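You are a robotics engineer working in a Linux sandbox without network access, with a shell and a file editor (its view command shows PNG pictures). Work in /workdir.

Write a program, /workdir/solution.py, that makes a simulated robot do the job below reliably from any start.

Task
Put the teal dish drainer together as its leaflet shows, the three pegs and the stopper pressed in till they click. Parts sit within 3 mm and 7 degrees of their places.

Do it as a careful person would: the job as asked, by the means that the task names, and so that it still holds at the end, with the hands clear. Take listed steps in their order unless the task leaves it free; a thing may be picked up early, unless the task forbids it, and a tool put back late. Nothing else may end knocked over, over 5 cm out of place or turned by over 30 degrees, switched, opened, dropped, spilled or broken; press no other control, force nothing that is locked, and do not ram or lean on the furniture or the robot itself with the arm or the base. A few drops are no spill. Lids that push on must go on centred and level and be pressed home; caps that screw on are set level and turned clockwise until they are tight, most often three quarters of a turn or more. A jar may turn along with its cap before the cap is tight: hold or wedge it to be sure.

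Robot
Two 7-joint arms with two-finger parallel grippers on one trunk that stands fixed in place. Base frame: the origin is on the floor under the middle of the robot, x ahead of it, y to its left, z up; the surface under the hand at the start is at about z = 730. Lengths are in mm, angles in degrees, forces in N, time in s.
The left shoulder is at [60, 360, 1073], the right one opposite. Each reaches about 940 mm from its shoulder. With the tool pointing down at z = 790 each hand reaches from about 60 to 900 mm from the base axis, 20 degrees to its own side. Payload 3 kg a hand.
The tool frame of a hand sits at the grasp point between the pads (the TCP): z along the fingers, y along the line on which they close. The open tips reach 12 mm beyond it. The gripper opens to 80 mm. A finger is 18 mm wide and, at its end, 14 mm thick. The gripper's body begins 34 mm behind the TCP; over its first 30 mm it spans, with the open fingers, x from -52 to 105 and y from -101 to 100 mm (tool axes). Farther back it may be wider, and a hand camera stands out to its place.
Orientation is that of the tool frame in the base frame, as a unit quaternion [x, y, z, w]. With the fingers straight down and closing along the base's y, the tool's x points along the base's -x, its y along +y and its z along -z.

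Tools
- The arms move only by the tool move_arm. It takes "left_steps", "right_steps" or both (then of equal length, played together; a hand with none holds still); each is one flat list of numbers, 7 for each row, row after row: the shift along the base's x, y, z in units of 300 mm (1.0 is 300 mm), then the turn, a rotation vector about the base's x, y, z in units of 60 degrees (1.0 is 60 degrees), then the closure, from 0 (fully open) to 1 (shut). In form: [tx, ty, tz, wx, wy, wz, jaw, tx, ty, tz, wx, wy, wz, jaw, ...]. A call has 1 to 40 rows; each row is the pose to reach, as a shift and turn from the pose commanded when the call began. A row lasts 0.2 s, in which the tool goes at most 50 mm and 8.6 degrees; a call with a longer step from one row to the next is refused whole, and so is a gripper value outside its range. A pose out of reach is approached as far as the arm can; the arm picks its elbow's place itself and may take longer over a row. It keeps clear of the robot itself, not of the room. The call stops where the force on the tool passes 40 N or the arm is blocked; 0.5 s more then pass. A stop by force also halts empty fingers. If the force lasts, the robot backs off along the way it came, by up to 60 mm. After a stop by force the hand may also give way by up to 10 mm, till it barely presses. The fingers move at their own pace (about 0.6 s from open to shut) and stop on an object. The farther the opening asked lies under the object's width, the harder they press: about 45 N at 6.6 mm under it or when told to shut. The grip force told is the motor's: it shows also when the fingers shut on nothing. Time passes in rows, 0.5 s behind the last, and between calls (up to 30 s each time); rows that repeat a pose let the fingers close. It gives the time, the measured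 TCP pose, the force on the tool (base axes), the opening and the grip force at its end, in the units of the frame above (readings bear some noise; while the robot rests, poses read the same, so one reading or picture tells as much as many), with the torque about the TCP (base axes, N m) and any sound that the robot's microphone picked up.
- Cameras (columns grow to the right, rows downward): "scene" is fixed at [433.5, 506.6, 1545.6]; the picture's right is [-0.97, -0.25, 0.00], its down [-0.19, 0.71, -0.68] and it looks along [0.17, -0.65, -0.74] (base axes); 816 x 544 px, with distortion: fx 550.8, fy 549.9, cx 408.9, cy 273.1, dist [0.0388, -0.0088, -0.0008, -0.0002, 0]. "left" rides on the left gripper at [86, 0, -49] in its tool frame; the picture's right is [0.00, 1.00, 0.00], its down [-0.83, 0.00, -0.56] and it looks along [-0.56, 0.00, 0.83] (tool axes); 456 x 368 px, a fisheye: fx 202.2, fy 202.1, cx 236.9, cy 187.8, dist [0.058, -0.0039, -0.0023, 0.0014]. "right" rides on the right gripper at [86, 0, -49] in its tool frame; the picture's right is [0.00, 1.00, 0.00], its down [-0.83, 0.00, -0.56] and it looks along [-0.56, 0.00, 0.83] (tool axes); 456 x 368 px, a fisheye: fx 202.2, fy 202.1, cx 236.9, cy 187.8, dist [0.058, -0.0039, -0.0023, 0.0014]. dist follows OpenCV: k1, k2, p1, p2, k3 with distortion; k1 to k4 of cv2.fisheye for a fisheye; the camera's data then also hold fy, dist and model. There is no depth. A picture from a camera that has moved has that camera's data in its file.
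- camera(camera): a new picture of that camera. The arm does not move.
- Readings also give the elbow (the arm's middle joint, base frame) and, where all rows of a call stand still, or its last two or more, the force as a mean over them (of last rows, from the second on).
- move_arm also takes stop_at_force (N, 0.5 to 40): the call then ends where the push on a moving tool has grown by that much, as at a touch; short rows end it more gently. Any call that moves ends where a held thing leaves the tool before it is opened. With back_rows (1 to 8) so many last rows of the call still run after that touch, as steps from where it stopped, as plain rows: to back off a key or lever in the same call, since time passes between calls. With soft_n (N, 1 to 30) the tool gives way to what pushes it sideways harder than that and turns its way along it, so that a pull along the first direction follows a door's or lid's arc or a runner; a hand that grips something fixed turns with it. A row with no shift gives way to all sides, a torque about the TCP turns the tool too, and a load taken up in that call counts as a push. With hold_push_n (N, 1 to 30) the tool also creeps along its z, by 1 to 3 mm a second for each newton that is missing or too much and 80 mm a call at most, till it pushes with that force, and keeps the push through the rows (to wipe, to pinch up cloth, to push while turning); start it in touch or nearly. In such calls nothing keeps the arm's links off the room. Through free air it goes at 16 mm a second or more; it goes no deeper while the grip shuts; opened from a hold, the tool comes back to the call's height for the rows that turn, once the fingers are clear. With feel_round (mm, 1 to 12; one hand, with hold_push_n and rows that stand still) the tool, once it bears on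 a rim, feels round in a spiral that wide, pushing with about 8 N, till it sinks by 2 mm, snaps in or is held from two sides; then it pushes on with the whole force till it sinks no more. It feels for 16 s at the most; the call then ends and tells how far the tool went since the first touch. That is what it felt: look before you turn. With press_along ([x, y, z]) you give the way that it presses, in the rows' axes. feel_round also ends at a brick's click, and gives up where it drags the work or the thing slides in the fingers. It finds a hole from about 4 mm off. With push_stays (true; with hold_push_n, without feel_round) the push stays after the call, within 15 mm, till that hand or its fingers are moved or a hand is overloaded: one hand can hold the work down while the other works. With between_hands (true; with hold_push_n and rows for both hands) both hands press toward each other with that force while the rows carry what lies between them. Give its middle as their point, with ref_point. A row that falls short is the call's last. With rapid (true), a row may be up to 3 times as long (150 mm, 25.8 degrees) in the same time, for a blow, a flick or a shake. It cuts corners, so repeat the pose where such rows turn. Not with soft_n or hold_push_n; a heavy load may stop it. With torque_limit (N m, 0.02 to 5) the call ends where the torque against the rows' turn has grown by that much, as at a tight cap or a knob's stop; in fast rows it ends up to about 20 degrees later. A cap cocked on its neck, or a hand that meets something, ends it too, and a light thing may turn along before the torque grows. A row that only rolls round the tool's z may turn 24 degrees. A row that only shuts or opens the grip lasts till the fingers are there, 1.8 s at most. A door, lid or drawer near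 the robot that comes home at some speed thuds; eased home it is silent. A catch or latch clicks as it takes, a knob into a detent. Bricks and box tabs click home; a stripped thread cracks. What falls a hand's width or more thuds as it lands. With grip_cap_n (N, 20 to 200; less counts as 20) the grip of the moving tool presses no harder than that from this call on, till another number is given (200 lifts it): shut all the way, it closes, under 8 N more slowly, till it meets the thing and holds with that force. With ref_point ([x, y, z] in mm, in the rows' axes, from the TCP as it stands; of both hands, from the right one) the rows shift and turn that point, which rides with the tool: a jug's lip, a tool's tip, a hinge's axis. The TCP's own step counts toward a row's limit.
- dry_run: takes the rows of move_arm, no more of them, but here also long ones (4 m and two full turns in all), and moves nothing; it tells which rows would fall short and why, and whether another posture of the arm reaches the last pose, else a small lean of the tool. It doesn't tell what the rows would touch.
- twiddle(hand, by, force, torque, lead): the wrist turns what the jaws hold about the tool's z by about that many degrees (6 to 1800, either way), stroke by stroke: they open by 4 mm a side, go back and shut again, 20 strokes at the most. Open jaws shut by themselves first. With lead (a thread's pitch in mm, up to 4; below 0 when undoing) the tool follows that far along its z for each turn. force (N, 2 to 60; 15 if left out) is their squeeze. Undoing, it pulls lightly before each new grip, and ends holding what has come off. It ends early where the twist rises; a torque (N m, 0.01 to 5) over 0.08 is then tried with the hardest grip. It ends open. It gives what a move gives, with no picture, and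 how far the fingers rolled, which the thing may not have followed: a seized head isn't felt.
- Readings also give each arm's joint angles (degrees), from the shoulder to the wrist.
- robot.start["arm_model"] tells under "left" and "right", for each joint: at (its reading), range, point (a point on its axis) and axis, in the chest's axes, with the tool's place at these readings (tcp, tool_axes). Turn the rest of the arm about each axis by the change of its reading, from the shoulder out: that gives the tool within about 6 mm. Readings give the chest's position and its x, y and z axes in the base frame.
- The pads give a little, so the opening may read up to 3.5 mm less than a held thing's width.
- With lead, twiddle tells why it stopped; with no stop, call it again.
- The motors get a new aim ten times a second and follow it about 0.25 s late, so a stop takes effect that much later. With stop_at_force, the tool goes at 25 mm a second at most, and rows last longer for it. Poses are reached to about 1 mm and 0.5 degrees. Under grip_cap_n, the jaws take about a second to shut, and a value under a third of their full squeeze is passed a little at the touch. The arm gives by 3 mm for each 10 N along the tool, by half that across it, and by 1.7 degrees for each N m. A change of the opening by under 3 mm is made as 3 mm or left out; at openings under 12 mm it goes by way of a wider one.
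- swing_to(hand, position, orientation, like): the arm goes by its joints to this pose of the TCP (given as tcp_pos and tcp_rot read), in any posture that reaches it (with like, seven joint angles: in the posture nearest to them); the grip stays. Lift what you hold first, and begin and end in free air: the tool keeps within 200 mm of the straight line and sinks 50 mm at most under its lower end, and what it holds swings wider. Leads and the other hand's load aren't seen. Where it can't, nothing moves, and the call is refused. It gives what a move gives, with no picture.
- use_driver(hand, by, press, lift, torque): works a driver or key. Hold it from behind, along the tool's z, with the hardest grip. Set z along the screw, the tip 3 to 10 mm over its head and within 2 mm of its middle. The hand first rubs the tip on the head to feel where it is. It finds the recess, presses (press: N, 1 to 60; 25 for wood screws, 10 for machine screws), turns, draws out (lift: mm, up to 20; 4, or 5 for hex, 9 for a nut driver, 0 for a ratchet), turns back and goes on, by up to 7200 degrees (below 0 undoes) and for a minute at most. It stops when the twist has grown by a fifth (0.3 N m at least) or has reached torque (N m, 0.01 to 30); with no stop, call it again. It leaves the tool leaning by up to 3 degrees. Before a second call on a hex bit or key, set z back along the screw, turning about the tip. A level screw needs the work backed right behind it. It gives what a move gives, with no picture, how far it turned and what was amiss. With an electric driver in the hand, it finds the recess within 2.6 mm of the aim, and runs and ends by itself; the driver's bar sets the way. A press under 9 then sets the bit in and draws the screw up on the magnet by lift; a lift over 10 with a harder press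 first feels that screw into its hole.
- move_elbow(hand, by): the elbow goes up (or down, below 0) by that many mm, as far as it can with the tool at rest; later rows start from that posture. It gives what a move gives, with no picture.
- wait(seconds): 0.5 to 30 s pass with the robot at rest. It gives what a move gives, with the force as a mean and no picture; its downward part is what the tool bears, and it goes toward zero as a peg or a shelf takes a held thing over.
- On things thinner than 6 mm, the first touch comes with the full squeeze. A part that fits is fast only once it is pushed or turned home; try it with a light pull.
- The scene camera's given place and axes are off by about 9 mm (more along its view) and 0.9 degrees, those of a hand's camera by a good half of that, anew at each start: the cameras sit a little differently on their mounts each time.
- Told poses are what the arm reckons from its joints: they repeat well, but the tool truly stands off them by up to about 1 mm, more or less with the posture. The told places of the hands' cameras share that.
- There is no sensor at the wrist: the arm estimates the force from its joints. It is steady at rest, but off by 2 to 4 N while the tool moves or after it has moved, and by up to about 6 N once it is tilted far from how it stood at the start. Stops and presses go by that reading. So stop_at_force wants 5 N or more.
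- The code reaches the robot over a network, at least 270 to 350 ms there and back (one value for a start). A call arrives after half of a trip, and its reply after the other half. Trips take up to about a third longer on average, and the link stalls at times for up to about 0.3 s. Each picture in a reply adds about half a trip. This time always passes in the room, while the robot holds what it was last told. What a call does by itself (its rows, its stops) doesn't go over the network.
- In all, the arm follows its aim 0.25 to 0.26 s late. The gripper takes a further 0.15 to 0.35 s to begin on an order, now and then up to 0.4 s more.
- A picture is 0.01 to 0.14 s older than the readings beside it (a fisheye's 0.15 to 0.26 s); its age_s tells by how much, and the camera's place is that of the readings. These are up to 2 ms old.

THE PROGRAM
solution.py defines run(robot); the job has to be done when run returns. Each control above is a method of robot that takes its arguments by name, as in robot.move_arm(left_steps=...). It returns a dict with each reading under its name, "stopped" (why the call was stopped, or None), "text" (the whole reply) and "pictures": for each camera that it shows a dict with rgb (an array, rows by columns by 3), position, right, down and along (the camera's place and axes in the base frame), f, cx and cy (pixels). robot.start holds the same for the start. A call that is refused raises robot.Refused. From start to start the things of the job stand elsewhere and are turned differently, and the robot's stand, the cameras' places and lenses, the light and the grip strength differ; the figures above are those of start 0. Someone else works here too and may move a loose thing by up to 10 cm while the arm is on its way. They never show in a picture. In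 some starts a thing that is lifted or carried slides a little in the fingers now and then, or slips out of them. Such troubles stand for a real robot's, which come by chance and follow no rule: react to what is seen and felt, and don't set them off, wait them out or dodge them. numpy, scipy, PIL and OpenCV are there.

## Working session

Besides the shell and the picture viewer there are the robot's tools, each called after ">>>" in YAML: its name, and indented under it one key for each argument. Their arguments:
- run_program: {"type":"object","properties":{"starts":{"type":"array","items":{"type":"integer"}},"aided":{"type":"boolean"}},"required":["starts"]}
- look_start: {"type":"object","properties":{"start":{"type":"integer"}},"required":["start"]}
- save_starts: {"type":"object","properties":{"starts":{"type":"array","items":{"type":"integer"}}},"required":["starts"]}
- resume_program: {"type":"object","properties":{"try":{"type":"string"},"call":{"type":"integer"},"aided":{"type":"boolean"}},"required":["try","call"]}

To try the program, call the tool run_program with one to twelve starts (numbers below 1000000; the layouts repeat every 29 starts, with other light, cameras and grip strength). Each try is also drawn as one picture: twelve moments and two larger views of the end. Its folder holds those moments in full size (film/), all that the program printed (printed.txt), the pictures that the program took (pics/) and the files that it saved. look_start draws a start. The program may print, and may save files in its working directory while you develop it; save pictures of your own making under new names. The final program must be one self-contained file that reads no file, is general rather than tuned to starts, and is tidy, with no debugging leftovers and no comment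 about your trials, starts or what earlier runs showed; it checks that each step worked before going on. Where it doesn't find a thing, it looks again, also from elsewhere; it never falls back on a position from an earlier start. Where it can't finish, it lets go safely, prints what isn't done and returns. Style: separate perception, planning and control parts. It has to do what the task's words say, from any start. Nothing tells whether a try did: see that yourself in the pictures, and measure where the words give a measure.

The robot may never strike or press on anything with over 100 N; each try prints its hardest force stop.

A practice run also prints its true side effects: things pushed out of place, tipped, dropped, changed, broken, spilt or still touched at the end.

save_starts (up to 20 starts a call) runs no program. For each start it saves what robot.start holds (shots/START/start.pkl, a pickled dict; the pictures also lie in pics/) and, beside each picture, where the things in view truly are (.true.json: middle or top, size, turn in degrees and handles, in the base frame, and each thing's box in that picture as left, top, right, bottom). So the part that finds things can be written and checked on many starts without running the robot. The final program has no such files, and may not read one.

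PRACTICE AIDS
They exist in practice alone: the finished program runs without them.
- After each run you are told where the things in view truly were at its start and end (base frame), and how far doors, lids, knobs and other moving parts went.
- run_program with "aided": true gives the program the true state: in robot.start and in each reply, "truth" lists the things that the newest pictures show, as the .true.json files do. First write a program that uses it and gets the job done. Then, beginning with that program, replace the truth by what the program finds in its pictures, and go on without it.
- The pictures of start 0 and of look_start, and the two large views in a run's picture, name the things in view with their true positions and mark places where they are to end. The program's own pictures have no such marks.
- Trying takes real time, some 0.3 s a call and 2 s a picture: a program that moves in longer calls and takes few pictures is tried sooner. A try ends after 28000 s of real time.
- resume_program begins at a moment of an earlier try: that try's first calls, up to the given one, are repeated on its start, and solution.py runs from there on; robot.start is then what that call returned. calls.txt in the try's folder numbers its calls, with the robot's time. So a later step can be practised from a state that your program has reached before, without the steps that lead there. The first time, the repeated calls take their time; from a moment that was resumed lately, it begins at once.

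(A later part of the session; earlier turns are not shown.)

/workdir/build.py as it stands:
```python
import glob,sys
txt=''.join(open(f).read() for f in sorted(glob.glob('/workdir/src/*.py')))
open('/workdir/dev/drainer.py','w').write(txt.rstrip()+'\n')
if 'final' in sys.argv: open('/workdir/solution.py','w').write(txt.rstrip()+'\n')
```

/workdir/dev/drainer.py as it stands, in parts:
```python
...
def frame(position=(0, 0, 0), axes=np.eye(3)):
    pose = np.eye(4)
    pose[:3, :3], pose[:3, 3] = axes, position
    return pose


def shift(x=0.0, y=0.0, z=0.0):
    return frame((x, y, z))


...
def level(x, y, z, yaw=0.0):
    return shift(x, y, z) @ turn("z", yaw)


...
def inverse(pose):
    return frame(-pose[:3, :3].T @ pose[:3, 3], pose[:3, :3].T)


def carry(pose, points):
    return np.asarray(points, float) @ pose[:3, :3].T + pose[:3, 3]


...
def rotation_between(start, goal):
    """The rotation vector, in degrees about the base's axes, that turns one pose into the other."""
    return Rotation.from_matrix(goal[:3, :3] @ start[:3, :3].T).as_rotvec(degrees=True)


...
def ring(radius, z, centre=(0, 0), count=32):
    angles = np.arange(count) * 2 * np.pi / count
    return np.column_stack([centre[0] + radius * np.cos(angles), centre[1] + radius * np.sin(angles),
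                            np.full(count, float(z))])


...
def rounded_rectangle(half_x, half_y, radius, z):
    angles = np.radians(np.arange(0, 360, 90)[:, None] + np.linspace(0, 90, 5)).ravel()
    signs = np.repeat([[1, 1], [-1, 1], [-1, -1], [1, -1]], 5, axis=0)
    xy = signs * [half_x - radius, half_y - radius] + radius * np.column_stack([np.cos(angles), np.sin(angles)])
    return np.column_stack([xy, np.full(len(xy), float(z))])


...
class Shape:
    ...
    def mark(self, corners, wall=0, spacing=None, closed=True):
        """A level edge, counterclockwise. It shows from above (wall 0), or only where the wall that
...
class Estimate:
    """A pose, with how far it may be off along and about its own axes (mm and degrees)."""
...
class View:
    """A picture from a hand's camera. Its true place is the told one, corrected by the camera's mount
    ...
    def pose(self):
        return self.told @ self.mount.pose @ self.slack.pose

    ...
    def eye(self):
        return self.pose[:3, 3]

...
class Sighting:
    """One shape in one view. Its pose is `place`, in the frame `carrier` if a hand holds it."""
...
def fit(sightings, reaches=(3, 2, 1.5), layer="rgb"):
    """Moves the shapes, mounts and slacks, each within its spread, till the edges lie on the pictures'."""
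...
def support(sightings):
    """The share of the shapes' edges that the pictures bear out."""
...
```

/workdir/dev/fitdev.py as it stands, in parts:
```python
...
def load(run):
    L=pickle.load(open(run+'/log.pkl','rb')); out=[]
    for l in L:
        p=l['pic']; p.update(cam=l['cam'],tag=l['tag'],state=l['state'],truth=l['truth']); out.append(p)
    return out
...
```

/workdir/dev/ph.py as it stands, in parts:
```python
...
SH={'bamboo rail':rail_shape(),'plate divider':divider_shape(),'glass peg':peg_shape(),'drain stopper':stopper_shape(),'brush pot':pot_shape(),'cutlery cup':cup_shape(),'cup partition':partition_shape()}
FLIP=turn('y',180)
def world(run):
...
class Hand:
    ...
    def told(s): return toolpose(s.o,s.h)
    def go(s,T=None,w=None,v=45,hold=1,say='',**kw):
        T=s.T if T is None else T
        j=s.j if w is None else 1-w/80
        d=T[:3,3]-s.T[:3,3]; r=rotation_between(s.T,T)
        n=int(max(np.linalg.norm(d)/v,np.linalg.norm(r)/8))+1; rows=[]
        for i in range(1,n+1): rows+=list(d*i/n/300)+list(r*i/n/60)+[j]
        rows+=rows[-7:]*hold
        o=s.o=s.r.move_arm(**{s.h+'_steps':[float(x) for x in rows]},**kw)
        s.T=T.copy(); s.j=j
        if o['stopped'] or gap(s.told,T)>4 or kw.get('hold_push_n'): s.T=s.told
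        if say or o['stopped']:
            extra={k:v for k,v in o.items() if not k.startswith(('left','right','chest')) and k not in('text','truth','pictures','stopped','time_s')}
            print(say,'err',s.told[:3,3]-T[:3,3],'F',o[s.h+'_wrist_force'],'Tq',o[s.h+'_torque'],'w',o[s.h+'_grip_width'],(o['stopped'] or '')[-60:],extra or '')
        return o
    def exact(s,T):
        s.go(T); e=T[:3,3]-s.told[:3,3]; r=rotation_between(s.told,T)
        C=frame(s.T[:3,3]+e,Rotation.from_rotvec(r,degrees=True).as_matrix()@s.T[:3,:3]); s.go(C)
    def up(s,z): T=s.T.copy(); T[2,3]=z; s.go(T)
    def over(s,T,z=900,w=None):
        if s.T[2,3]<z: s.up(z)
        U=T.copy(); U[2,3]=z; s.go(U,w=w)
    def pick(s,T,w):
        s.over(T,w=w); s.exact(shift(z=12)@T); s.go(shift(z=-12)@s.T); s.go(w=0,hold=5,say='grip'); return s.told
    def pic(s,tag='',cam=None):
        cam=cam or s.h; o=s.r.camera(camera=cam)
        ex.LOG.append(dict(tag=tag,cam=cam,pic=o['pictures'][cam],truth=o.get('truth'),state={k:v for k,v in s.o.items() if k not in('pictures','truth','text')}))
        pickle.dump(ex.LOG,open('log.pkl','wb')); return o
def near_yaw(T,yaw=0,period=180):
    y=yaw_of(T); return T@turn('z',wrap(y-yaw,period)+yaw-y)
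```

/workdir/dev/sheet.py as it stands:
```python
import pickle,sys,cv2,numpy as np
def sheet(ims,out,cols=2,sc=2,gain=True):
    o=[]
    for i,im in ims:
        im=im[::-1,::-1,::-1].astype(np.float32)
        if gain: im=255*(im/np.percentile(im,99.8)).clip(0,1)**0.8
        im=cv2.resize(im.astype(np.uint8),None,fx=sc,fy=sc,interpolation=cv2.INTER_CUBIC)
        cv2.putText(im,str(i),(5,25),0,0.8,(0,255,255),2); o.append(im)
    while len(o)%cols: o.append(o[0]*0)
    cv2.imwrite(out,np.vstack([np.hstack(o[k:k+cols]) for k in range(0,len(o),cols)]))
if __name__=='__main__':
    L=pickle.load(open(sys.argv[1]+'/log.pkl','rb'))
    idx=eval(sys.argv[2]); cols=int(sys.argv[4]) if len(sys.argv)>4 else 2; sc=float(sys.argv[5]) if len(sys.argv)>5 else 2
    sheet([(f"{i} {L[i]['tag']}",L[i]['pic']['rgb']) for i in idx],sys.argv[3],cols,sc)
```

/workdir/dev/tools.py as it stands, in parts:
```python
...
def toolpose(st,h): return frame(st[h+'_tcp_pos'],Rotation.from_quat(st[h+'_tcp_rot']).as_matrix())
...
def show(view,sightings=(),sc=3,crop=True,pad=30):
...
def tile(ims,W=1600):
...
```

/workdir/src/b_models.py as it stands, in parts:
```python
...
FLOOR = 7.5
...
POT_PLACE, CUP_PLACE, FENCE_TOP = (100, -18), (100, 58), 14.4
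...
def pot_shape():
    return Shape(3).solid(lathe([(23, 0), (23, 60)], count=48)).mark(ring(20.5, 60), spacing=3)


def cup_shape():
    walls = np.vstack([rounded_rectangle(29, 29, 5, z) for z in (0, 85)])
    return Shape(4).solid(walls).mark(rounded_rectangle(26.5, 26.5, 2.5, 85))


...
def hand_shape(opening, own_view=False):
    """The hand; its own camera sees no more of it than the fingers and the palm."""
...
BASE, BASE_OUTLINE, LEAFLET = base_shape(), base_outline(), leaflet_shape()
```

View /workdir/runs/009_start100/film.png

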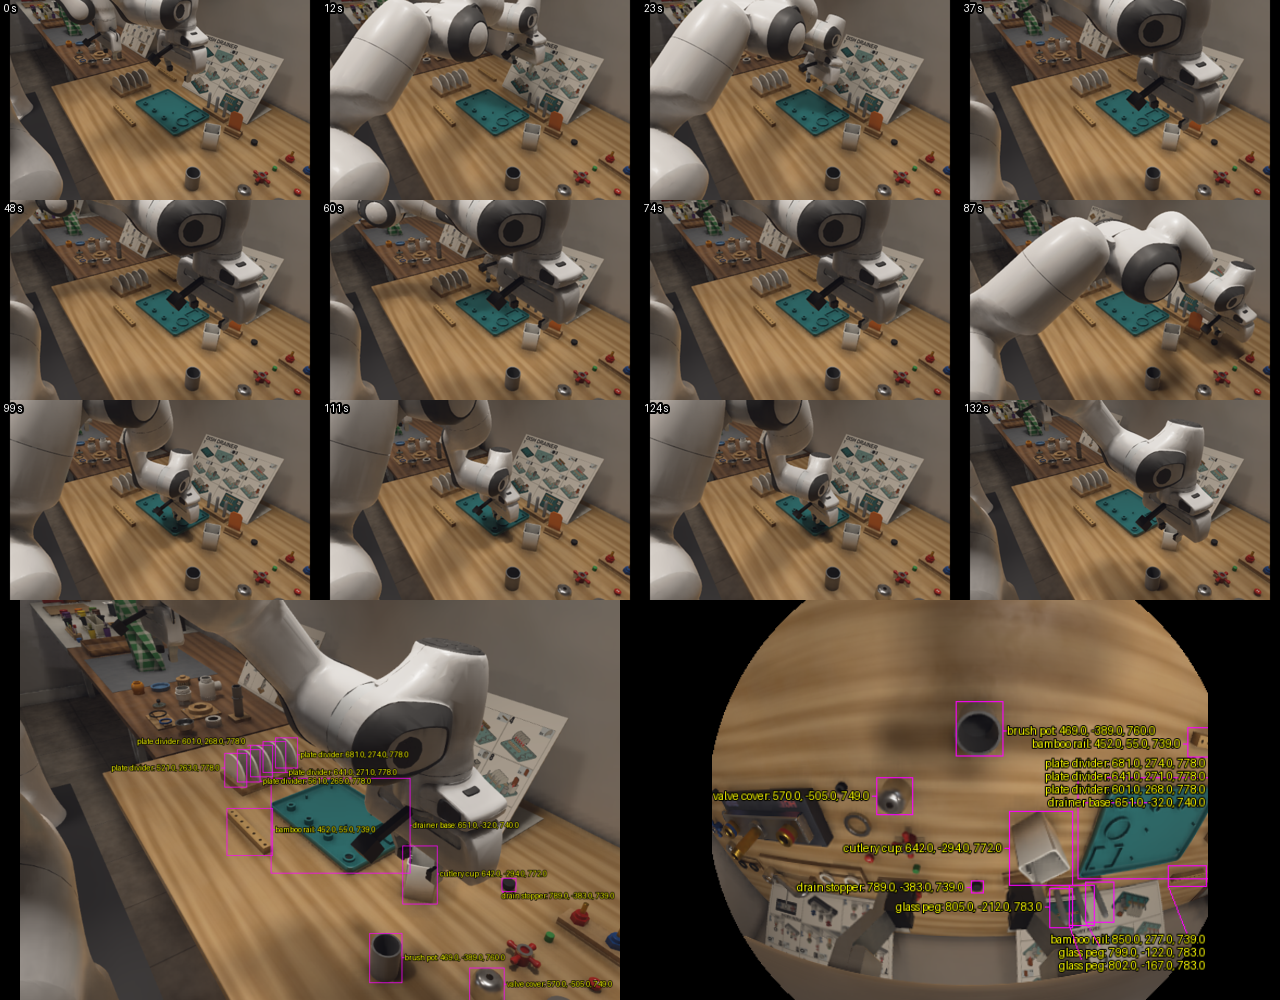

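```bash
cd /workdir && python3 - <<'E'
s=open('dev/ph.py').read()
s=s.replace("""        d=T[:3,3]-s.T[:3,3]; r=rotation_between(s.T,T)""","""        ref=s.T if rel else s.told
        d=T[:3,3]-ref[:3,3]; r=rotation_between(ref,T)""").replace("say='',**kw","say='',rel=False,**kw").replace("T=s.T if T is None else T","rel=rel or T is None; T=s.T if T is None else T")
s=s.replace("""        s.go(T); e=T[:3,3]-s.told[:3,3]; r=rotation_between(s.told,T)
        C=frame(s.T[:3,3]+e,Rotation.from_rotvec(r,degrees=True).as_matrix()@s.T[:3,:3]); s.go(C)""","""        s.go(T); s.go(T)""")
s=s.replace("not k.startswith(('left','right','chest'))","not k.startswith(('left','right','chest','stop'))")
open('dev/ph.py','w').write(s)
E
cat > solution.py <<'E'
import sys; sys.path.insert(0,'/workdir/dev')
from ph import *
def run(robot):
    V,M,B,P=world('/workdir/runs/008_start100'); B=B.pose
    L,R=Hand(robot,'left'),Hand(robot,'right')
    S=level(*P['drain stopper'][0][:3,3],90)
    g=R.pick(S@shift(z=21)@FLIP,45); inh=inverse(g)@S
    R.up(800); R.pic('held'); R.over(level(650,-300,900,0)@FLIP)
    goal=level(*carry(B,[*DRAIN,DRAIN_TOP-7]),-90)@inverse(inh)
    R.over(goal,900)
    for off in (3,2,1):
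        R.exact(shift(off,0,12)@goal); R.go(shift(z=-14)@R.T,stop_at_force=6,say=f'stopper {off}'); print('   over seat',R.told[:3,3]-goal[:3,3]); R.go(shift(z=10)@R.T)
    R.exact(shift(0,0,12)@goal); R.pic('over')
    for k in range(10):
        R.go(shift(z=-(6 if k==0 else 1.5))@R.T,say='down',rel=True); print('   z',round(R.told[2,3]-goal[2,3],1))
    R.go(w=45,hold=4); R.up(900); R.go(level(500,-400,950)@FLIP)
E
```

```text
(no output)
```

>>> resume_program:
  try: "runs/008_start100"
  call: 47

```text
start 100: the program ran to its end; ended at 139 s after 38 calls; force stops 0; side effects: none; picture: runs/010_start100/film.png
truly, at the start (base frame, mm): drainer base middle [651.0, -32.0, 740.0], turned -87.0 degrees; bamboo rail middle [452.0, 55.0, 739.0], turned 92.0 degrees; bamboo rail middle [850.0, 277.0, 739.0], turned -92.0 degrees; plate divider middle [521.0, 263.0, 778.0], turned -86.0 degrees; plate divider middle [561.0, 265.0, 778.0], turned -86.0 degrees; plate divider middle [601.0, 268.0, 778.0], turned -86.0 degrees; plate divider middle [641.0, 271.0, 778.0], turned -86.0 degrees; plate divider middle [681.0, 274.0, 778.0], turned -86.0 degrees; cutlery cup middle [642.0, -294.0, 772.0], turned 129.0 degrees; cup partition middle [771.0, -296.0, 786.0], turned -75.0 degrees; brush pot middle [469.0, -389.0, 760.0], turned 11.0 degrees; glass peg middle [799.0, -122.0, 783.0], turned -87.0 degrees; glass peg middle [802.0, -167.0, 783.0], turned -87.0 degrees; glass peg middle [805.0, -212.0, 783.0], turned -87.0 degrees; drain stopper middle [789.0, -383.0, 739.0], turned -23.0 degrees; divider block middle [601.0, 268.0, 741.0], turned -86.0 degrees
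truly, at the end (base frame, mm): drainer base middle [646.0, -34.0, 740.0], turned -89.0 degrees; bamboo rail middle [452.0, 55.0, 739.0], turned 92.0 degrees; bamboo rail middle [850.0, 277.0, 739.0], turned -92.0 degrees; plate divider middle [521.0, 263.0, 778.0], turned -86.0 degrees; plate divider middle [561.0, 265.0, 778.0], turned -86.0 degrees; plate divider middle [601.0, 268.0, 778.0], turned -86.0 degrees; plate divider middle [641.0, 271.0, 778.0], turned -86.0 degrees; plate divider middle [681.0, 274.0, 778.0], turned -86.0 degrees; cutlery cup middle [642.0, -294.0, 772.0], turned 129.0 degrees; cup partition middle [771.0, -296.0, 786.0], turned -75.0 degrees; brush pot middle [469.0, -389.0, 760.0], turned 11.0 degrees; glass peg middle [799.0, -122.0, 783.0], turned -87.0 degrees; glass peg middle [802.0, -167.0, 783.0], turned -87.0 degrees; glass peg middle [805.0, -212.0, 783.0], turned -87.0 degrees; drain stopper middle [574.0, -148.0, 747.0], turned 154.0 degrees; valve cover middle [570.0, -505.0, 749.0], turned -90.0 degrees
grip err [-0.02  0.14  0.2 ] F [0.3, -1.5, 0.2] Tq [0.05, 0.13, -0.22] w 21.6  
stopper 3 err [0.2  0.71 7.97] F [0.6, -1.9, 0.9] Tq [0.22, 0.22, -0.08] w 22.6 ose now lies on the row's line, as far along as the tool got 
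   over seat [3.2  0.71 5.97]
stopper 2 err [ 0.7  -0.09  8.07] F [0.8, -0.4, 0.6] Tq [0.05, 0.16, -0.04] w 22.6 ose now lies on the row's line, as far along as the tool got 
   over seat [ 2.7  -0.09  6.07]
stopper 1 err [0.1  0.51 6.77] F [1.0, -1.8, -0.2] Tq [0.1, 0.22, -0.01] w 22.6 ose now lies on the row's line, as far along as the tool got 
   over seat [1.1  0.51 4.77]
down err [0.   0.11 0.27] F [1.3, -1.6, 0.4] Tq [0.28, 0.22, 0.0] w 22.6  
   z 6.3
down err [-0.1   0.01 -0.43] F [1.5, -0.9, 0.8] Tq [0.13, 0.21, 0.01] w 22.6  
   z 4.1
down err [ 0.    0.21 -0.33] F [1.1, -0.8, 0.6] Tq [0.08, 0.23, 0.01] w 22.6  
   z 2.7
down err [-0.2   0.31 -0.23] F [1.1, -0.9, 0.3] Tq [0.13, 0.25, -0.06] w 22.6  
   z 1.3
down err [0.   0.41 1.17] F [1.2, -1.0, 2.8] Tq [0.18, 0.22, -0.02] w 22.6  
   z 1.2
down err [0.1  0.51 2.67] F [-0.5, -1.8, 7.5] Tq [0.16, 0.25, -0.02] w 22.6  
   z 1.2
down err [0.2  0.61 4.07] F [-1.8, -2.3, 10.0] Tq [0.16, 0.26, -0.02] w 22.6  
   z 1.1
down err [0.  0.1 1.5] F [-1.9, -1.2, 13.9] Tq [0.17, 0.28, -0.02] w 22.6  
   z 1.1
down err [0.  0.1 2.9] F [-2.8, -1.7, 16.3] Tq [0.18, 0.28, -0.02] w 22.6  
   z 1.0
down err [0.  0.1 4.3] F [-4.7, -2.4, 20.9] Tq [0.14, 0.31, -0.02] w 22.6  
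   z 0.9
```

```bash
cd /workdir && cat > solution.py <<'E'
import sys; sys.path.insert(0,'/workdir/dev')
from ph import *
def run(robot):
    V,M,B,P=world('/workdir/runs/008_start100'); B=B.pose
    L,R=Hand(robot,'left'),Hand(robot,'right')
    S=level(*P['drain stopper'][0][:3,3],90)
    g=R.pick(S@shift(z=21)@FLIP,45); inh=inverse(g)@S; R.pic('held')
    R.up(800); R.pic('held'); R.over(level(650,-300,900,0)@FLIP)
    goal=level(*carry(B,[*DRAIN,DRAIN_TOP-7]),3)@inverse(inh)
    R.over(goal,900)
    R.exact(shift(0,0,12)@goal); R.pic('over')
    R.go(shift(z=-14)@R.T,stop_at_force=6,say=f'touch'); print('   over seat',R.told[:3,3]-goal[:3,3])
    for f in (10,20,30):
        o=R.go(hold=8,hold_push_n=f,say=f'push{f}'); print('   over seat',R.told[:3,3]-goal[:3,3]); print(o['text'].split('chest axes')[1][45:])
    R.go(w=28,hold=4); R.up(800); R.pic('after')
    # peg
    S=level(*P['glass peg'][0][:3,3],90)
    g=R.pick(S@shift(z=78)@FLIP,34); inh=inverse(g)@S; R.pic('held')
    goal=level(*carry(B,[*SOCKETS[1],SOCKET_TOP-14]),0)@inverse(inh)
    R.over(goal,930); R.pic('held')
    for off in (3,2,1,0):
        R.exact(shift(off,0,22)@goal); R.go(shift(z=-24)@R.T,stop_at_force=6,say=f'peg {off}'); print('   over seat',R.told[:3,3]-goal[:3,3])
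        if off: R.go(shift(z=20)@R.T)
    for f in (10,20,30):
        o=R.go(hold=8,hold_push_n=f,say=f'push{f}'); print('   over seat',R.told[:3,3]-goal[:3,3]); print(o['text'].split('chest axes')[1][45:])
    R.go(w=30,hold=4); R.up(900); R.go(level(500,-400,950)@FLIP)
E
```

```text
(no output)
```

>>> resume_program:
  try: "runs/008_start100"
  call: 47

```text
start 100: the program ran to its end; ended at 171 s after 52 calls; force stops 0; side effects: none; picture: runs/011_start100/film.png
truly, at the start (base frame, mm): drainer base middle [651.0, -32.0, 740.0], turned -87.0 degrees; bamboo rail middle [452.0, 55.0, 739.0], turned 92.0 degrees; bamboo rail middle [850.0, 277.0, 739.0], turned -92.0 degrees; plate divider middle [521.0, 263.0, 778.0], turned -86.0 degrees; plate divider middle [561.0, 265.0, 778.0], turned -86.0 degrees; plate divider middle [601.0, 268.0, 778.0], turned -86.0 degrees; plate divider middle [641.0, 271.0, 778.0], turned -86.0 degrees; plate divider middle [681.0, 274.0, 778.0], turned -86.0 degrees; cutlery cup middle [642.0, -294.0, 772.0], turned 129.0 degrees; cup partition middle [771.0, -296.0, 786.0], turned -75.0 degrees; brush pot middle [469.0, -389.0, 760.0], turned 11.0 degrees; glass peg middle [799.0, -122.0, 783.0], turned -87.0 degrees; glass peg middle [802.0, -167.0, 783.0], turned -87.0 degrees; glass peg middle [805.0, -212.0, 783.0], turned -87.0 degrees; drain stopper middle [789.0, -383.0, 739.0], turned -23.0 degrees; divider block middle [601.0, 268.0, 741.0], turned -86.0 degrees
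truly, at the end (base frame, mm): drainer base middle [651.0, -31.0, 740.0], turned -87.0 degrees; bamboo rail middle [452.0, 55.0, 739.0], turned 92.0 degrees; bamboo rail middle [850.0, 277.0, 739.0], turned -92.0 degrees; plate divider middle [521.0, 263.0, 778.0], turned -86.0 degrees; plate divider middle [561.0, 265.0, 778.0], turned -86.0 degrees; plate divider middle [601.0, 268.0, 778.0], turned -86.0 degrees; plate divider middle [641.0, 271.0, 778.0], turned -86.0 degrees; plate divider middle [681.0, 274.0, 778.0], turned -86.0 degrees; cutlery cup middle [642.0, -294.0, 772.0], turned 129.0 degrees; cup partition middle [771.0, -296.0, 786.0], turned -75.0 degrees; brush pot middle [469.0, -389.0, 760.0], turned 11.0 degrees; glass peg middle [583.0, 4.0, 785.0], turned -176.0 degrees; glass peg middle [802.0, -167.0, 783.0], turned -87.0 degrees; glass peg middle [805.0, -212.0, 783.0], turned -87.0 degrees; drain stopper middle [584.0, -148.0, 746.0], turned -110.0 degrees; valve cover middle [570.0, -505.0, 749.0], turned -90.0 degrees
grip err [-0.32  0.24 -0.5 ] F [1.1, -1.6, 0.9] Tq [0.2, 0.24, -0.02] w 21.6  
touch err [ 0.5  -0.46  6.97] F [0.1, -1.6, 2.1] Tq [0.15, 0.18, -0.06] w 22.6 ose now lies on the row's line, as far along as the tool got 
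   over seat [ 0.5  -0.46  4.97]
push10 err [-0.5  0.5 -3.3] F [-3.8, -0.7, 6.0] Tq [0.12, 0.12, -0.04] w 22.6  
   over seat [-0.    0.04  1.67]
002, 0.0, 1.0]]
push20 err [ 0.2  0.1 -0.2] F [-8.8, -2.8, 19.5] Tq [0.09, 0.2, -0.04] w 22.6  
   over seat [0.2  0.14 1.47]
-0.0006, 0.0001, 1.0]]
push30 err [ 0.  -0.1 -1.4] F [-13.3, -5.6, 29.3] Tq [0.1, 0.16, -0.02] w 22.6  {'heard': 'snap'}
   over seat [0.2  0.04 0.07]
-0.0008, 0.0001, 1.0]]
heard: snap
grip err [-0.48  0.63  0.3 ] F [0.8, 0.4, 1.0] Tq [0.02, 0.2, 0.04] w 13.1  
peg 3 err [ 0.26 -0.73 16.15] F [1.0, -0.8, 0.3] Tq [0.11, 0.18, -0.14] w 13.1 ose now lies on the row's line, as far along as the tool got 
   over seat [ 3.26 -0.73 14.15]
peg 2 err [-0.84 -0.13  3.35] F [0.7, -1.0, 1.8] Tq [0.14, 0.27, 0.02] w 13.1 ose now lies on the row's line, as far along as the tool got 
   over seat [ 1.16 -0.13  1.35]
peg 1 err [-0.34 -0.53  3.65] F [1.1, -0.6, 0.4] Tq [-0.02, 0.09, 0.01] w 13.1 ose now lies on the row's line, as far along as the tool got 
   over seat [ 0.66 -0.53  1.65]
peg 0 err [ 0.06 -0.53  3.65] F [1.2, -0.6, 1.9] Tq [0.14, 0.25, -0.03] w 13.1 ose now lies on the row's line, as far along as the tool got 
   over seat [ 0.06 -0.53  1.65]
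push10 err [ 0.4  0.3 -0.2] F [0.1, -0.8, 8.7] Tq [0.13, 0.31, -0.02] w 13.1  
   over seat [ 0.46 -0.23  1.45]
002, 0.0, 1.0]]
push20 err [ 0.2  0.2 -1.2] F [-4.6, -3.0, 18.4] Tq [0.04, 0.23, -0.04] w 13.1  {'heard': 'snap'}
   over seat [ 0.66 -0.03  0.25]
0.0005, -0.0001, 1.0]]
heard: snap
push30 err [ 0.5  0.2 -0.1] F [-9.1, -6.3, 30.4] Tq [0.0, 0.26, -0.01] w 13.1  
   over seat [1.16 0.17 0.15]
0.0008, -0.0001, 1.0]]
```

```bash
cd /workdir
grep -n camera runs/011_start100/calls.txt | tail -8; cat > solution.py <<'E'
import sys; sys.path.insert(0,'/workdir/dev')
from ph import *
def run(robot):
    V,M,B,P=world('/workdir/runs/008_start100'); B=B.pose
    L,R=Hand(robot,'left'),Hand(robot,'right')
    def rep(t,goal): print(t,'over seat',L.told[:3,3]-goal[:3,3],'F',L.o['left_wrist_force'],L.o['left_grip_width'],L.o.get('heard',''))
    import builtins; rails=sorted(P['bamboo rail'],key=lambda p:p[0,3])
    for k,(S,offs) in enumerate(zip(rails,([(2,0),(0,2),(1.2,0),(0,0)],[(0,0)]))):
        S=near_yaw(S,-90)
        g=L.pick(S@shift(z=15)@FLIP,40); inh=inverse(g)@S; L.pic('held')
        goal=near_yaw(B@shift(*RAIL_PLACES[1-k],FLOOR),-90)@inverse(inh)
        L.up(790); L.go(shift(x=-30*k)@L.T); L.over(goal,870)
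        for off in offs:
            L.exact(shift(*off,16)@goal); L.pic('hover'); L.go(shift(z=-18)@L.T,stop_at_force=6); rep(f'rail {off}',goal)
            if any(off): L.go(shift(z=14)@L.T)
        L.go(hold=8,hold_push_n=10); rep('push',goal)
        L.go(w=24,hold=4); rep('open',goal); L.up(800); L.pic('after')
    for k,(S,offs) in enumerate(zip(sorted(P['plate divider'],key=lambda p:p[0,3]),([(0,0)],[(0,1),(0,2),(1,0),(2,0),(0,0)]))):
        S=near_yaw(S,-90)
        g=L.pick(S@shift(z=73)@FLIP,22); inh=inverse(g)@S; L.pic('held')
        goal=near_yaw(B@level(-52+RAIL_HOLES[5-k],32,FLOOR+3,90),0)@inverse(inh)
        L.over(goal,930)
        for off in offs:
            L.exact(shift(*off,21)@goal); L.go(shift(z=-23)@L.T,stop_at_force=6); rep(f'div {off}',goal)
            if any(off): L.go(shift(z=21)@L.T)
        L.go(hold=8,hold_push_n=10); rep('push',goal)
        L.go(w=14,hold=4); rep('open',goal); L.up(860); L.pic('after')
    L.up(950); L.go(level(500,400,950)@FLIP)
E
sed -i "s/if say or o\['stopped'\]:/if say or (o['stopped'] and 'stop_at_force' not in kw):/" dev/ph.py
```

```text
41:41 67.6 s camera
44:44 74.7 s camera
53:53 88.6 s camera
55:55 90.6 s camera
61:61 101.3 s camera
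68:68 115.7 s camera
75:75 127.6 s camera
78:78 133.2 s camera
```

>>> resume_program:
  try: "runs/008_start100"
  call: 47

```text
start 100: the program ran to its end; ended at 243 s after 102 calls; force stops 0; side effects: none; picture: runs/012_start100/film.png
truly, at the start (base frame, mm): drainer base middle [651.0, -32.0, 740.0], turned -87.0 degrees; bamboo rail middle [452.0, 55.0, 739.0], turned 92.0 degrees; bamboo rail middle [850.0, 277.0, 739.0], turned -92.0 degrees; plate divider middle [521.0, 263.0, 778.0], turned -86.0 degrees; plate divider middle [561.0, 265.0, 778.0], turned -86.0 degrees; plate divider middle [601.0, 268.0, 778.0], turned -86.0 degrees; plate divider middle [641.0, 271.0, 778.0], turned -86.0 degrees; plate divider middle [681.0, 274.0, 778.0], turned -86.0 degrees; cutlery cup middle [642.0, -294.0, 772.0], turned 129.0 degrees; cup partition middle [771.0, -296.0, 786.0], turned -75.0 degrees; brush pot middle [469.0, -389.0, 760.0], turned 11.0 degrees; glass peg middle [799.0, -122.0, 783.0], turned -87.0 degrees; glass peg middle [802.0, -167.0, 783.0], turned -87.0 degrees; glass peg middle [805.0, -212.0, 783.0], turned -87.0 degrees; drain stopper middle [789.0, -383.0, 739.0], turned -23.0 degrees; divider block middle [601.0, 268.0, 741.0], turned -86.0 degrees
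truly, at the end (base frame, mm): drainer base middle [652.0, -31.0, 740.0], turned -87.0 degrees; bamboo rail middle [641.0, 20.0, 746.0], turned 93.0 degrees; bamboo rail middle [721.0, 25.0, 746.0], turned -87.0 degrees; plate divider middle [684.0, -33.0, 782.0], turned 3.0 degrees; plate divider middle [683.0, -5.0, 782.0], turned 4.0 degrees; plate divider middle [601.0, 268.0, 778.0], turned -86.0 degrees; plate divider middle [641.0, 271.0, 778.0], turned -86.0 degrees; plate divider middle [681.0, 274.0, 778.0], turned -86.0 degrees; cutlery cup middle [642.0, -294.0, 772.0], turned 129.0 degrees; cup partition middle [771.0, -296.0, 786.0], turned -75.0 degrees; brush pot middle [469.0, -389.0, 760.0], turned 11.0 degrees; glass peg middle [799.0, -122.0, 783.0], turned -87.0 degrees; glass peg middle [802.0, -167.0, 783.0], turned -87.0 degrees; glass peg middle [805.0, -212.0, 783.0], turned -87.0 degrees; drain stopper middle [789.0, -383.0, 739.0], turned -23.0 degrees; divider block middle [601.0, 268.0, 741.0], turned -86.0 degrees
grip err [ 0.09  0.51 -0.71] F [0.5, -0.6, 1.8] Tq [0.12, -0.01, -0.15] w 19.7  
rail (2, 0) over seat [ 2.03 -0.11 10.48] F [1.2, 0.7, 1.3] 19.7 
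rail (0, 2) over seat [0.33 1.59 9.88] F [-0.3, 0.5, -0.9] 19.7 
rail (1.2, 0) over seat [ 1.33 -0.11 10.28] F [-0.8, -0.1, 1.0] 19.7 
rail (0, 0) over seat [-0.07  0.09 -0.62] F [-1.5, 0.9, 1.9] 19.7 
push over seat [ 0.03  0.09 -0.72] F [-3.6, 1.9, 9.3] 19.7 
open over seat [-0.07  0.09 -0.62] F [-0.6, 0.1, 0.3] 23.6 
grip err [ 0.25  0.03 -0.3 ] F [-0.9, -0.3, 0.5] Tq [0.07, -0.09, -0.18] w 19.7  
rail (0, 0) over seat [ 0.2   0.09 -0.73] F [-1.3, 2.2, 5.3] 19.7 
push over seat [ 0.3   0.09 -0.73] F [-4.1, 3.7, 10.8] 19.7 
open over seat [ 0.2   0.09 -0.73] F [0.5, 0.9, 1.3] 23.6 
grip err [-0.24 -0.15 -0.4 ] F [0.1, 0.6, 0.5] Tq [-0.02, 0.07, -0.06] w 5.4  
div (0, 0) over seat [ 0.64  0.52 -0.47] F [-0.2, 1.5, 3.5] 5.4 
push over seat [ 1.14  0.12 -0.57] F [-0.6, 1.9, 9.4] 5.4 
open over seat [ 1.04  0.12 -0.47] F [-0.3, 1.6, 0.7] 14.5 
grip err [-0.07  0.4   0.2 ] F [-0.5, -0.1, -0.2] Tq [0.06, 0.06, -0.09] w 5.4  
div (0, 1) over seat [-0.27  1.   -0.67] F [0.5, 0.5, 3.3] 5.4 
div (0, 2) over seat [ 0.13  1.5  -0.57] F [0.5, 0.6, 2.8] 5.4 
div (1, 0) over seat [ 0.53 -0.3  -0.77] F [0.6, -0.3, 1.8] 5.4 
div (2, 0) over seat [ 1.43  0.   -0.57] F [-0.9, -0.1, -0.2] 5.4 
div (0, 0) over seat [ 0.33  0.1  -0.47] F [0.2, -0.4, 0.8] 5.4 
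push over seat [ 1.13 -0.2  -0.87] F [-2.3, -0.1, 8.9] 5.4 
open over seat [ 1.03  0.1  -0.77] F [-0.8, -0.4, 0.1] 14.5
```

```bash
cd /workdir
python3 dev/sheet.py runs/012_start100 '[0,4,5,7,9,10,12]' v/a.png 4 1 ; cat > solution.py <<'E'
import sys; sys.path.insert(0,'/workdir/dev')
from ph import *
def run(robot):
    V,M,B,P=world('/workdir/runs/008_start100'); B=level(1,1,0)@B.pose
    L=Hand(robot,'right'); O=Hand(robot,'left')
    def rep(t,goal): print(t,'over seat',L.told[:3,3]-goal[:3,3],'F',L.o['right_wrist_force'],L.o['right_grip_width'],L.o.get('heard',''))
    def tries(name,goal,offs,h):
        for off in offs:
            L.exact(shift(*off,h)@goal)
            if not any(off): L.pic('hover'); O.pic('obs')
            L.go(shift(z=-h-2)@L.T,stop_at_force=6); rep(f'{name} {off}',goal)
            if any(off): T=L.T.copy(); T[2,3]=goal[2,3]+h; L.go(T)
        L.go(hold=8,hold_push_n=10); rep('push',goal)
    O.go(level(520,120,900,-50)@FLIP,w=80)
    S=level(*P['brush pot'][0][:3,3],0)
    g=L.pick(S@shift(z=50)@FLIP,66); inh=inverse(g)@S; L.pic('held')
    goal=level(*carry(B,[*POT_PLACE,FLOOR]),-87)@inverse(inh)
    L.over(goal,910); tries('pot',goal,[(3,0),(2,0),(0,0)],14)
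    L.go(w=54,hold=4); L.up(900); L.pic('after')
    S=near_yaw(P['cutlery cup'][0],0)
    g=L.pick(S@shift(z=73)@FLIP,78); inh=inverse(g)@S; L.pic('held')
    goal=near_yaw(B@shift(*CUP_PLACE,FLOOR),-90)@inverse(inh)
    L.over(goal,930); tries('cup',goal,[(3,0),(2,0),(0,0)],14)
    L.go(w=66,hold=4); L.up(900); L.pic('after')
    S=near_yaw(P['cup partition'][0],-90)
    g=L.pick(S@shift(z=95)@FLIP,24); inh=inverse(g)@S; L.pic('held')
    goal=near_yaw(B@shift(*CUP_PLACE,FLOOR+3),-90)@inverse(inh)
    L.over(goal,950); tries('partition',goal,[(3,0),(2,0),(1,0),(0,2),(0,0)],90)
    L.go(w=14,hold=4); L.up(900); L.pic('after')
E
```

```text
(no output)
```

View /workdir/v/a.png

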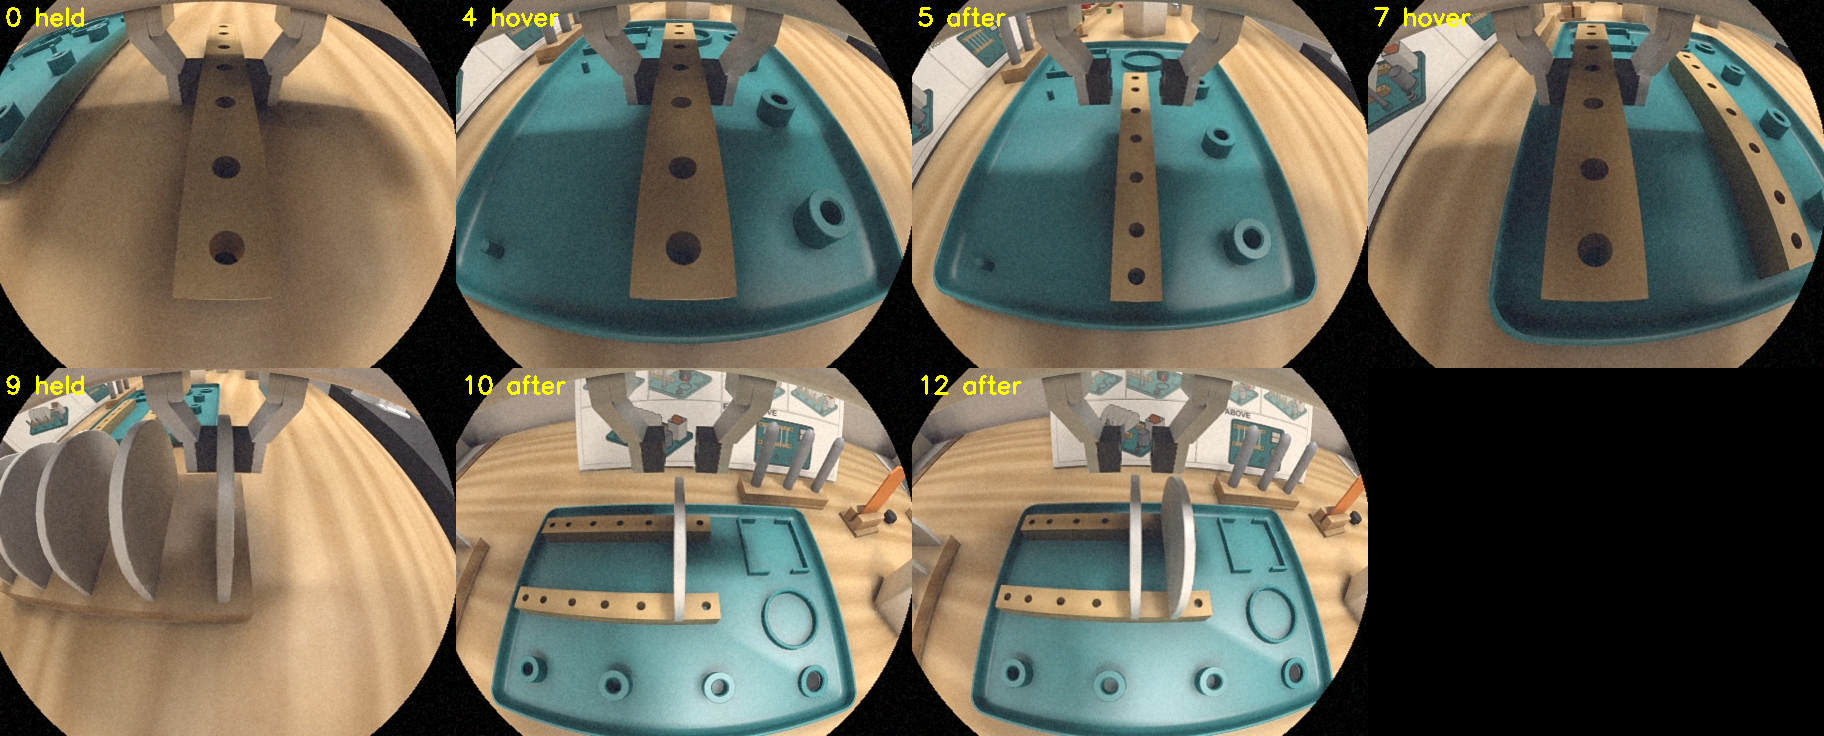

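>>> resume_program:
  try: "runs/012_start100"
  call: 149

```text
start 100: the program ran to its end; ended at 379 s after 86 calls; force stops 0; side effects: none; picture: runs/013_start100/film.png
truly, at the start (base frame, mm): drainer base middle [651.0, -32.0, 740.0], turned -87.0 degrees; bamboo rail middle [452.0, 55.0, 739.0], turned 92.0 degrees; bamboo rail middle [850.0, 277.0, 739.0], turned -92.0 degrees; plate divider middle [521.0, 263.0, 778.0], turned -86.0 degrees; plate divider middle [561.0, 265.0, 778.0], turned -86.0 degrees; plate divider middle [601.0, 268.0, 778.0], turned -86.0 degrees; plate divider middle [641.0, 271.0, 778.0], turned -86.0 degrees; plate divider middle [681.0, 274.0, 778.0], turned -86.0 degrees; cutlery cup middle [642.0, -294.0, 772.0], turned 129.0 degrees; cup partition middle [771.0, -296.0, 786.0], turned -75.0 degrees; brush pot middle [469.0, -389.0, 760.0], turned 11.0 degrees; glass peg middle [799.0, -122.0, 783.0], turned -87.0 degrees; glass peg middle [802.0, -167.0, 783.0], turned -87.0 degrees; glass peg middle [805.0, -212.0, 783.0], turned -87.0 degrees; drain stopper middle [789.0, -383.0, 739.0], turned -23.0 degrees; divider block middle [601.0, 268.0, 741.0], turned -86.0 degrees
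truly, at the end (base frame, mm): drainer base middle [652.0, -31.0, 740.0], turned -87.0 degrees; bamboo rail middle [641.0, 20.0, 746.0], turned 93.0 degrees; bamboo rail middle [721.0, 25.0, 746.0], turned -87.0 degrees; plate divider middle [684.0, -33.0, 782.0], turned 4.0 degrees; plate divider middle [683.0, -5.0, 782.0], turned 4.0 degrees; plate divider middle [601.0, 268.0, 778.0], turned -86.0 degrees; plate divider middle [641.0, 271.0, 778.0], turned -86.0 degrees; plate divider middle [681.0, 274.0, 778.0], turned -86.0 degrees; cutlery cup middle [716.0, -126.0, 779.0], turned 93.0 degrees; cup partition middle [717.0, -127.0, 791.0], turned -87.0 degrees; brush pot middle [640.0, -131.0, 767.0], turned -76.0 degrees; glass peg middle [799.0, -122.0, 783.0], turned -87.0 degrees; glass peg middle [802.0, -167.0, 783.0], turned -87.0 degrees; glass peg middle [805.0, -212.0, 783.0], turned -87.0 degrees; drain stopper middle [789.0, -383.0, 739.0], turned -23.0 degrees; peg block middle [802.0, -167.0, 740.0], turned -87.0 degrees
grip err [-0.85 -0.38 -0.1 ] F [0.4, -0.1, 1.5] Tq [0.06, 0.1, -0.04] w 44.5  
pot (3, 0) over seat [3.54 0.2  7.79] F [0.9, -0.5, -0.2] 44.4 
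pot (2, 0) over seat [ 1.44 -0.2   5.89] F [0.1, -1.6, -0.1] 44.4 
pot (0, 0) over seat [ 0.04 -0.9  -0.71] F [1.2, -0.3, 0.4] 44.4 
push over seat [ 0.74 -0.3  -0.71] F [-0.4, -1.5, 11.2] 44.4 
grip err [-0.33 -0.18  0.09] F [1.1, -2.9, 0.3] Tq [0.28, 0.17, 0.05] w 57.8  
cup (3, 0) over seat [ 3.12 -0.23  7.21] F [2.0, -1.9, 1.5] 57.6 
cup (2, 0) over seat [1.72 1.07 7.41] F [-0.3, -1.8, -0.5] 57.6 
cup (0, 0) over seat [-0.18  0.37  7.01] F [1.3, -1.4, -0.2] 57.6 
push over seat [ 0.22 -0.33  6.91] F [1.8, -2.2, 8.1] 57.6 
grip err [0.33 0.1  0.7 ] F [1.4, -1.9, 2.0] Tq [0.24, 0.33, 0.01] w 2.2  
partition (3, 0) over seat [ 3.23 -0.42 75.9 ] F [1.4, -0.2, -0.4] 2.2 
partition (2, 0) over seat [ 1.53 -0.52 75.9 ] F [0.4, -1.8, 0.0] 2.2 
partition (1, 0) over seat [ 1.33 -0.82 76.  ] F [1.1, -1.1, 0.2] 2.2 
partition (0, 2) over seat [ 0.33  0.98 -0.2 ] F [-0.4, -2.4, 5.1] 2.2 
partition (0, 0) over seat [-0.17 -0.32  0.2 ] F [1.5, -0.6, 1.0] 2.2 
push over seat [ 0.83  0.08 -0.3 ] F [0.6, -1.5, 10.4] 2.2
```

```bash
cd /workdir
python3 - <<'E'
s=open('src/b_models.py').read()
s=s.replace("mark(ring(20.5, 60), spacing=3)","mark(ring(20, 60), spacing=3)").replace("rounded_rectangle(26.5, 26.5, 2.5, 85)","rounded_rectangle(26, 26, 3, 85)").replace("rounded_rectangle(29, 29, 5, z)","rounded_rectangle(29, 29, 6, z)")
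open('src/b_models.py','w').write(s)
E
python3 build.py; cat > /tmp/t5.py <<'E'
from ph import *
V,M,B0,P=world('runs/008_start100')
L=pickle.load(open('runs/013_start100/log.pkl','rb'))
ims=[]
for i,l in enumerate(L):
    if l['tag']!='hover': continue
    name,z,at,foot={1:('brush pot',50,POT_PLACE,0),5:('cutlery cup',73,CUP_PLACE,0),9:('cup partition',95,CUP_PLACE,3)}[i]
    st=l['state']; T=toolpose(st,'right'); w=st['right_grip_width']
    own=View(l['pic'],M['right'],[(hand_shape(w,True),T)]); o=L[i+1]
    obs=View(o['pic'],M['left'],[(hand_shape(w+1),T),(hand_shape(80,True),toolpose(o['state'],'left'))])
    own.slack=Estimate(np.eye(4),.05,.02); obs.slack=Estimate(np.eye(4),1,.15)
    B=Estimate(B0.pose,(3,3,.7),(.15,.15,2))
    E=Estimate(inverse(shift(z=z)@FLIP),(3,.5,3),(.5,2,.5 if z>50 else .01))
    bl=[(SH[name],T@E.pose)]
    SB=[Sighting(v,BASE,B,bl) for v in (own,obs)]; SP=[Sighting(v,SH[name],E,carrier=T,hand_margin=.5) for v in (own,obs)]
    fit(SB,(6,4,2)); fit(SB+SP,(4,3,2,1.5))
    rel=inverse(B.pose@shift(*at,FLOOR+foot))@T@E.pose
    print(name,[round(support([s]),2) for s in SB+SP],'B',B.moved[:3],np.degrees(B.moved[3:]),'E',E.moved[:3],np.degrees(E.moved[3:]),'rel',rel[:3,3],np.degrees(cv2.Rodrigues(rel[:3,:3])[0].ravel()).round(1),rel[:2,2]*57.3,obs.slack.moved[:3])
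    ims+=[show(own,[SB[0],SP[0]],2,False)[::-1,::-1][:600,60:860],show(obs,[SB[1],SP[1]],2,False)[::-1,::-1][:600,60:860]]
cv2.imwrite('v/a.png',tile(ims))
E
./py /tmp/t5.py
```

```text
brush pot [0.67, 0.73, 0.75, 0.71] B [-0.4   0.99 -0.2 ] [-0.   -0.12  0.03] E [ 1.11 -0.03  0.66] [-0.38 -0.03 -0.  ] rel [-0.94 -0.5  14.86] [-0.7 -0.1 -0.3] [-0.15  0.7 ] [ 0.51 -0.46  0.3 ]
cutlery cup [0.57, 0.68, 0.53, 0.65] B [ 0.14  0.77 -0.46] [ 0.05 -0.01  0.1 ] E [-1.55 -0.19  0.66] [-0.16 -0.19  0.15] rel [-2.03 -0.53 14.64] [-0.4 -0.2 -0. ] [-0.18  0.44] [ 0.03 -0.13  0.6 ]
cup partition [0.65, 0.66, 0.73, 0.67] B [-0.11  0.96 -0.72] [-0.01 -0.03  0.15] E [-1.01  0.07  0.55] [-0.23  0.24 -0.66] rel [-1.88  0.65 91.53] [ 0.1  0.2 -1.1] [ 0.17 -0.11] [ 0.05 -0.25  0.55]
```

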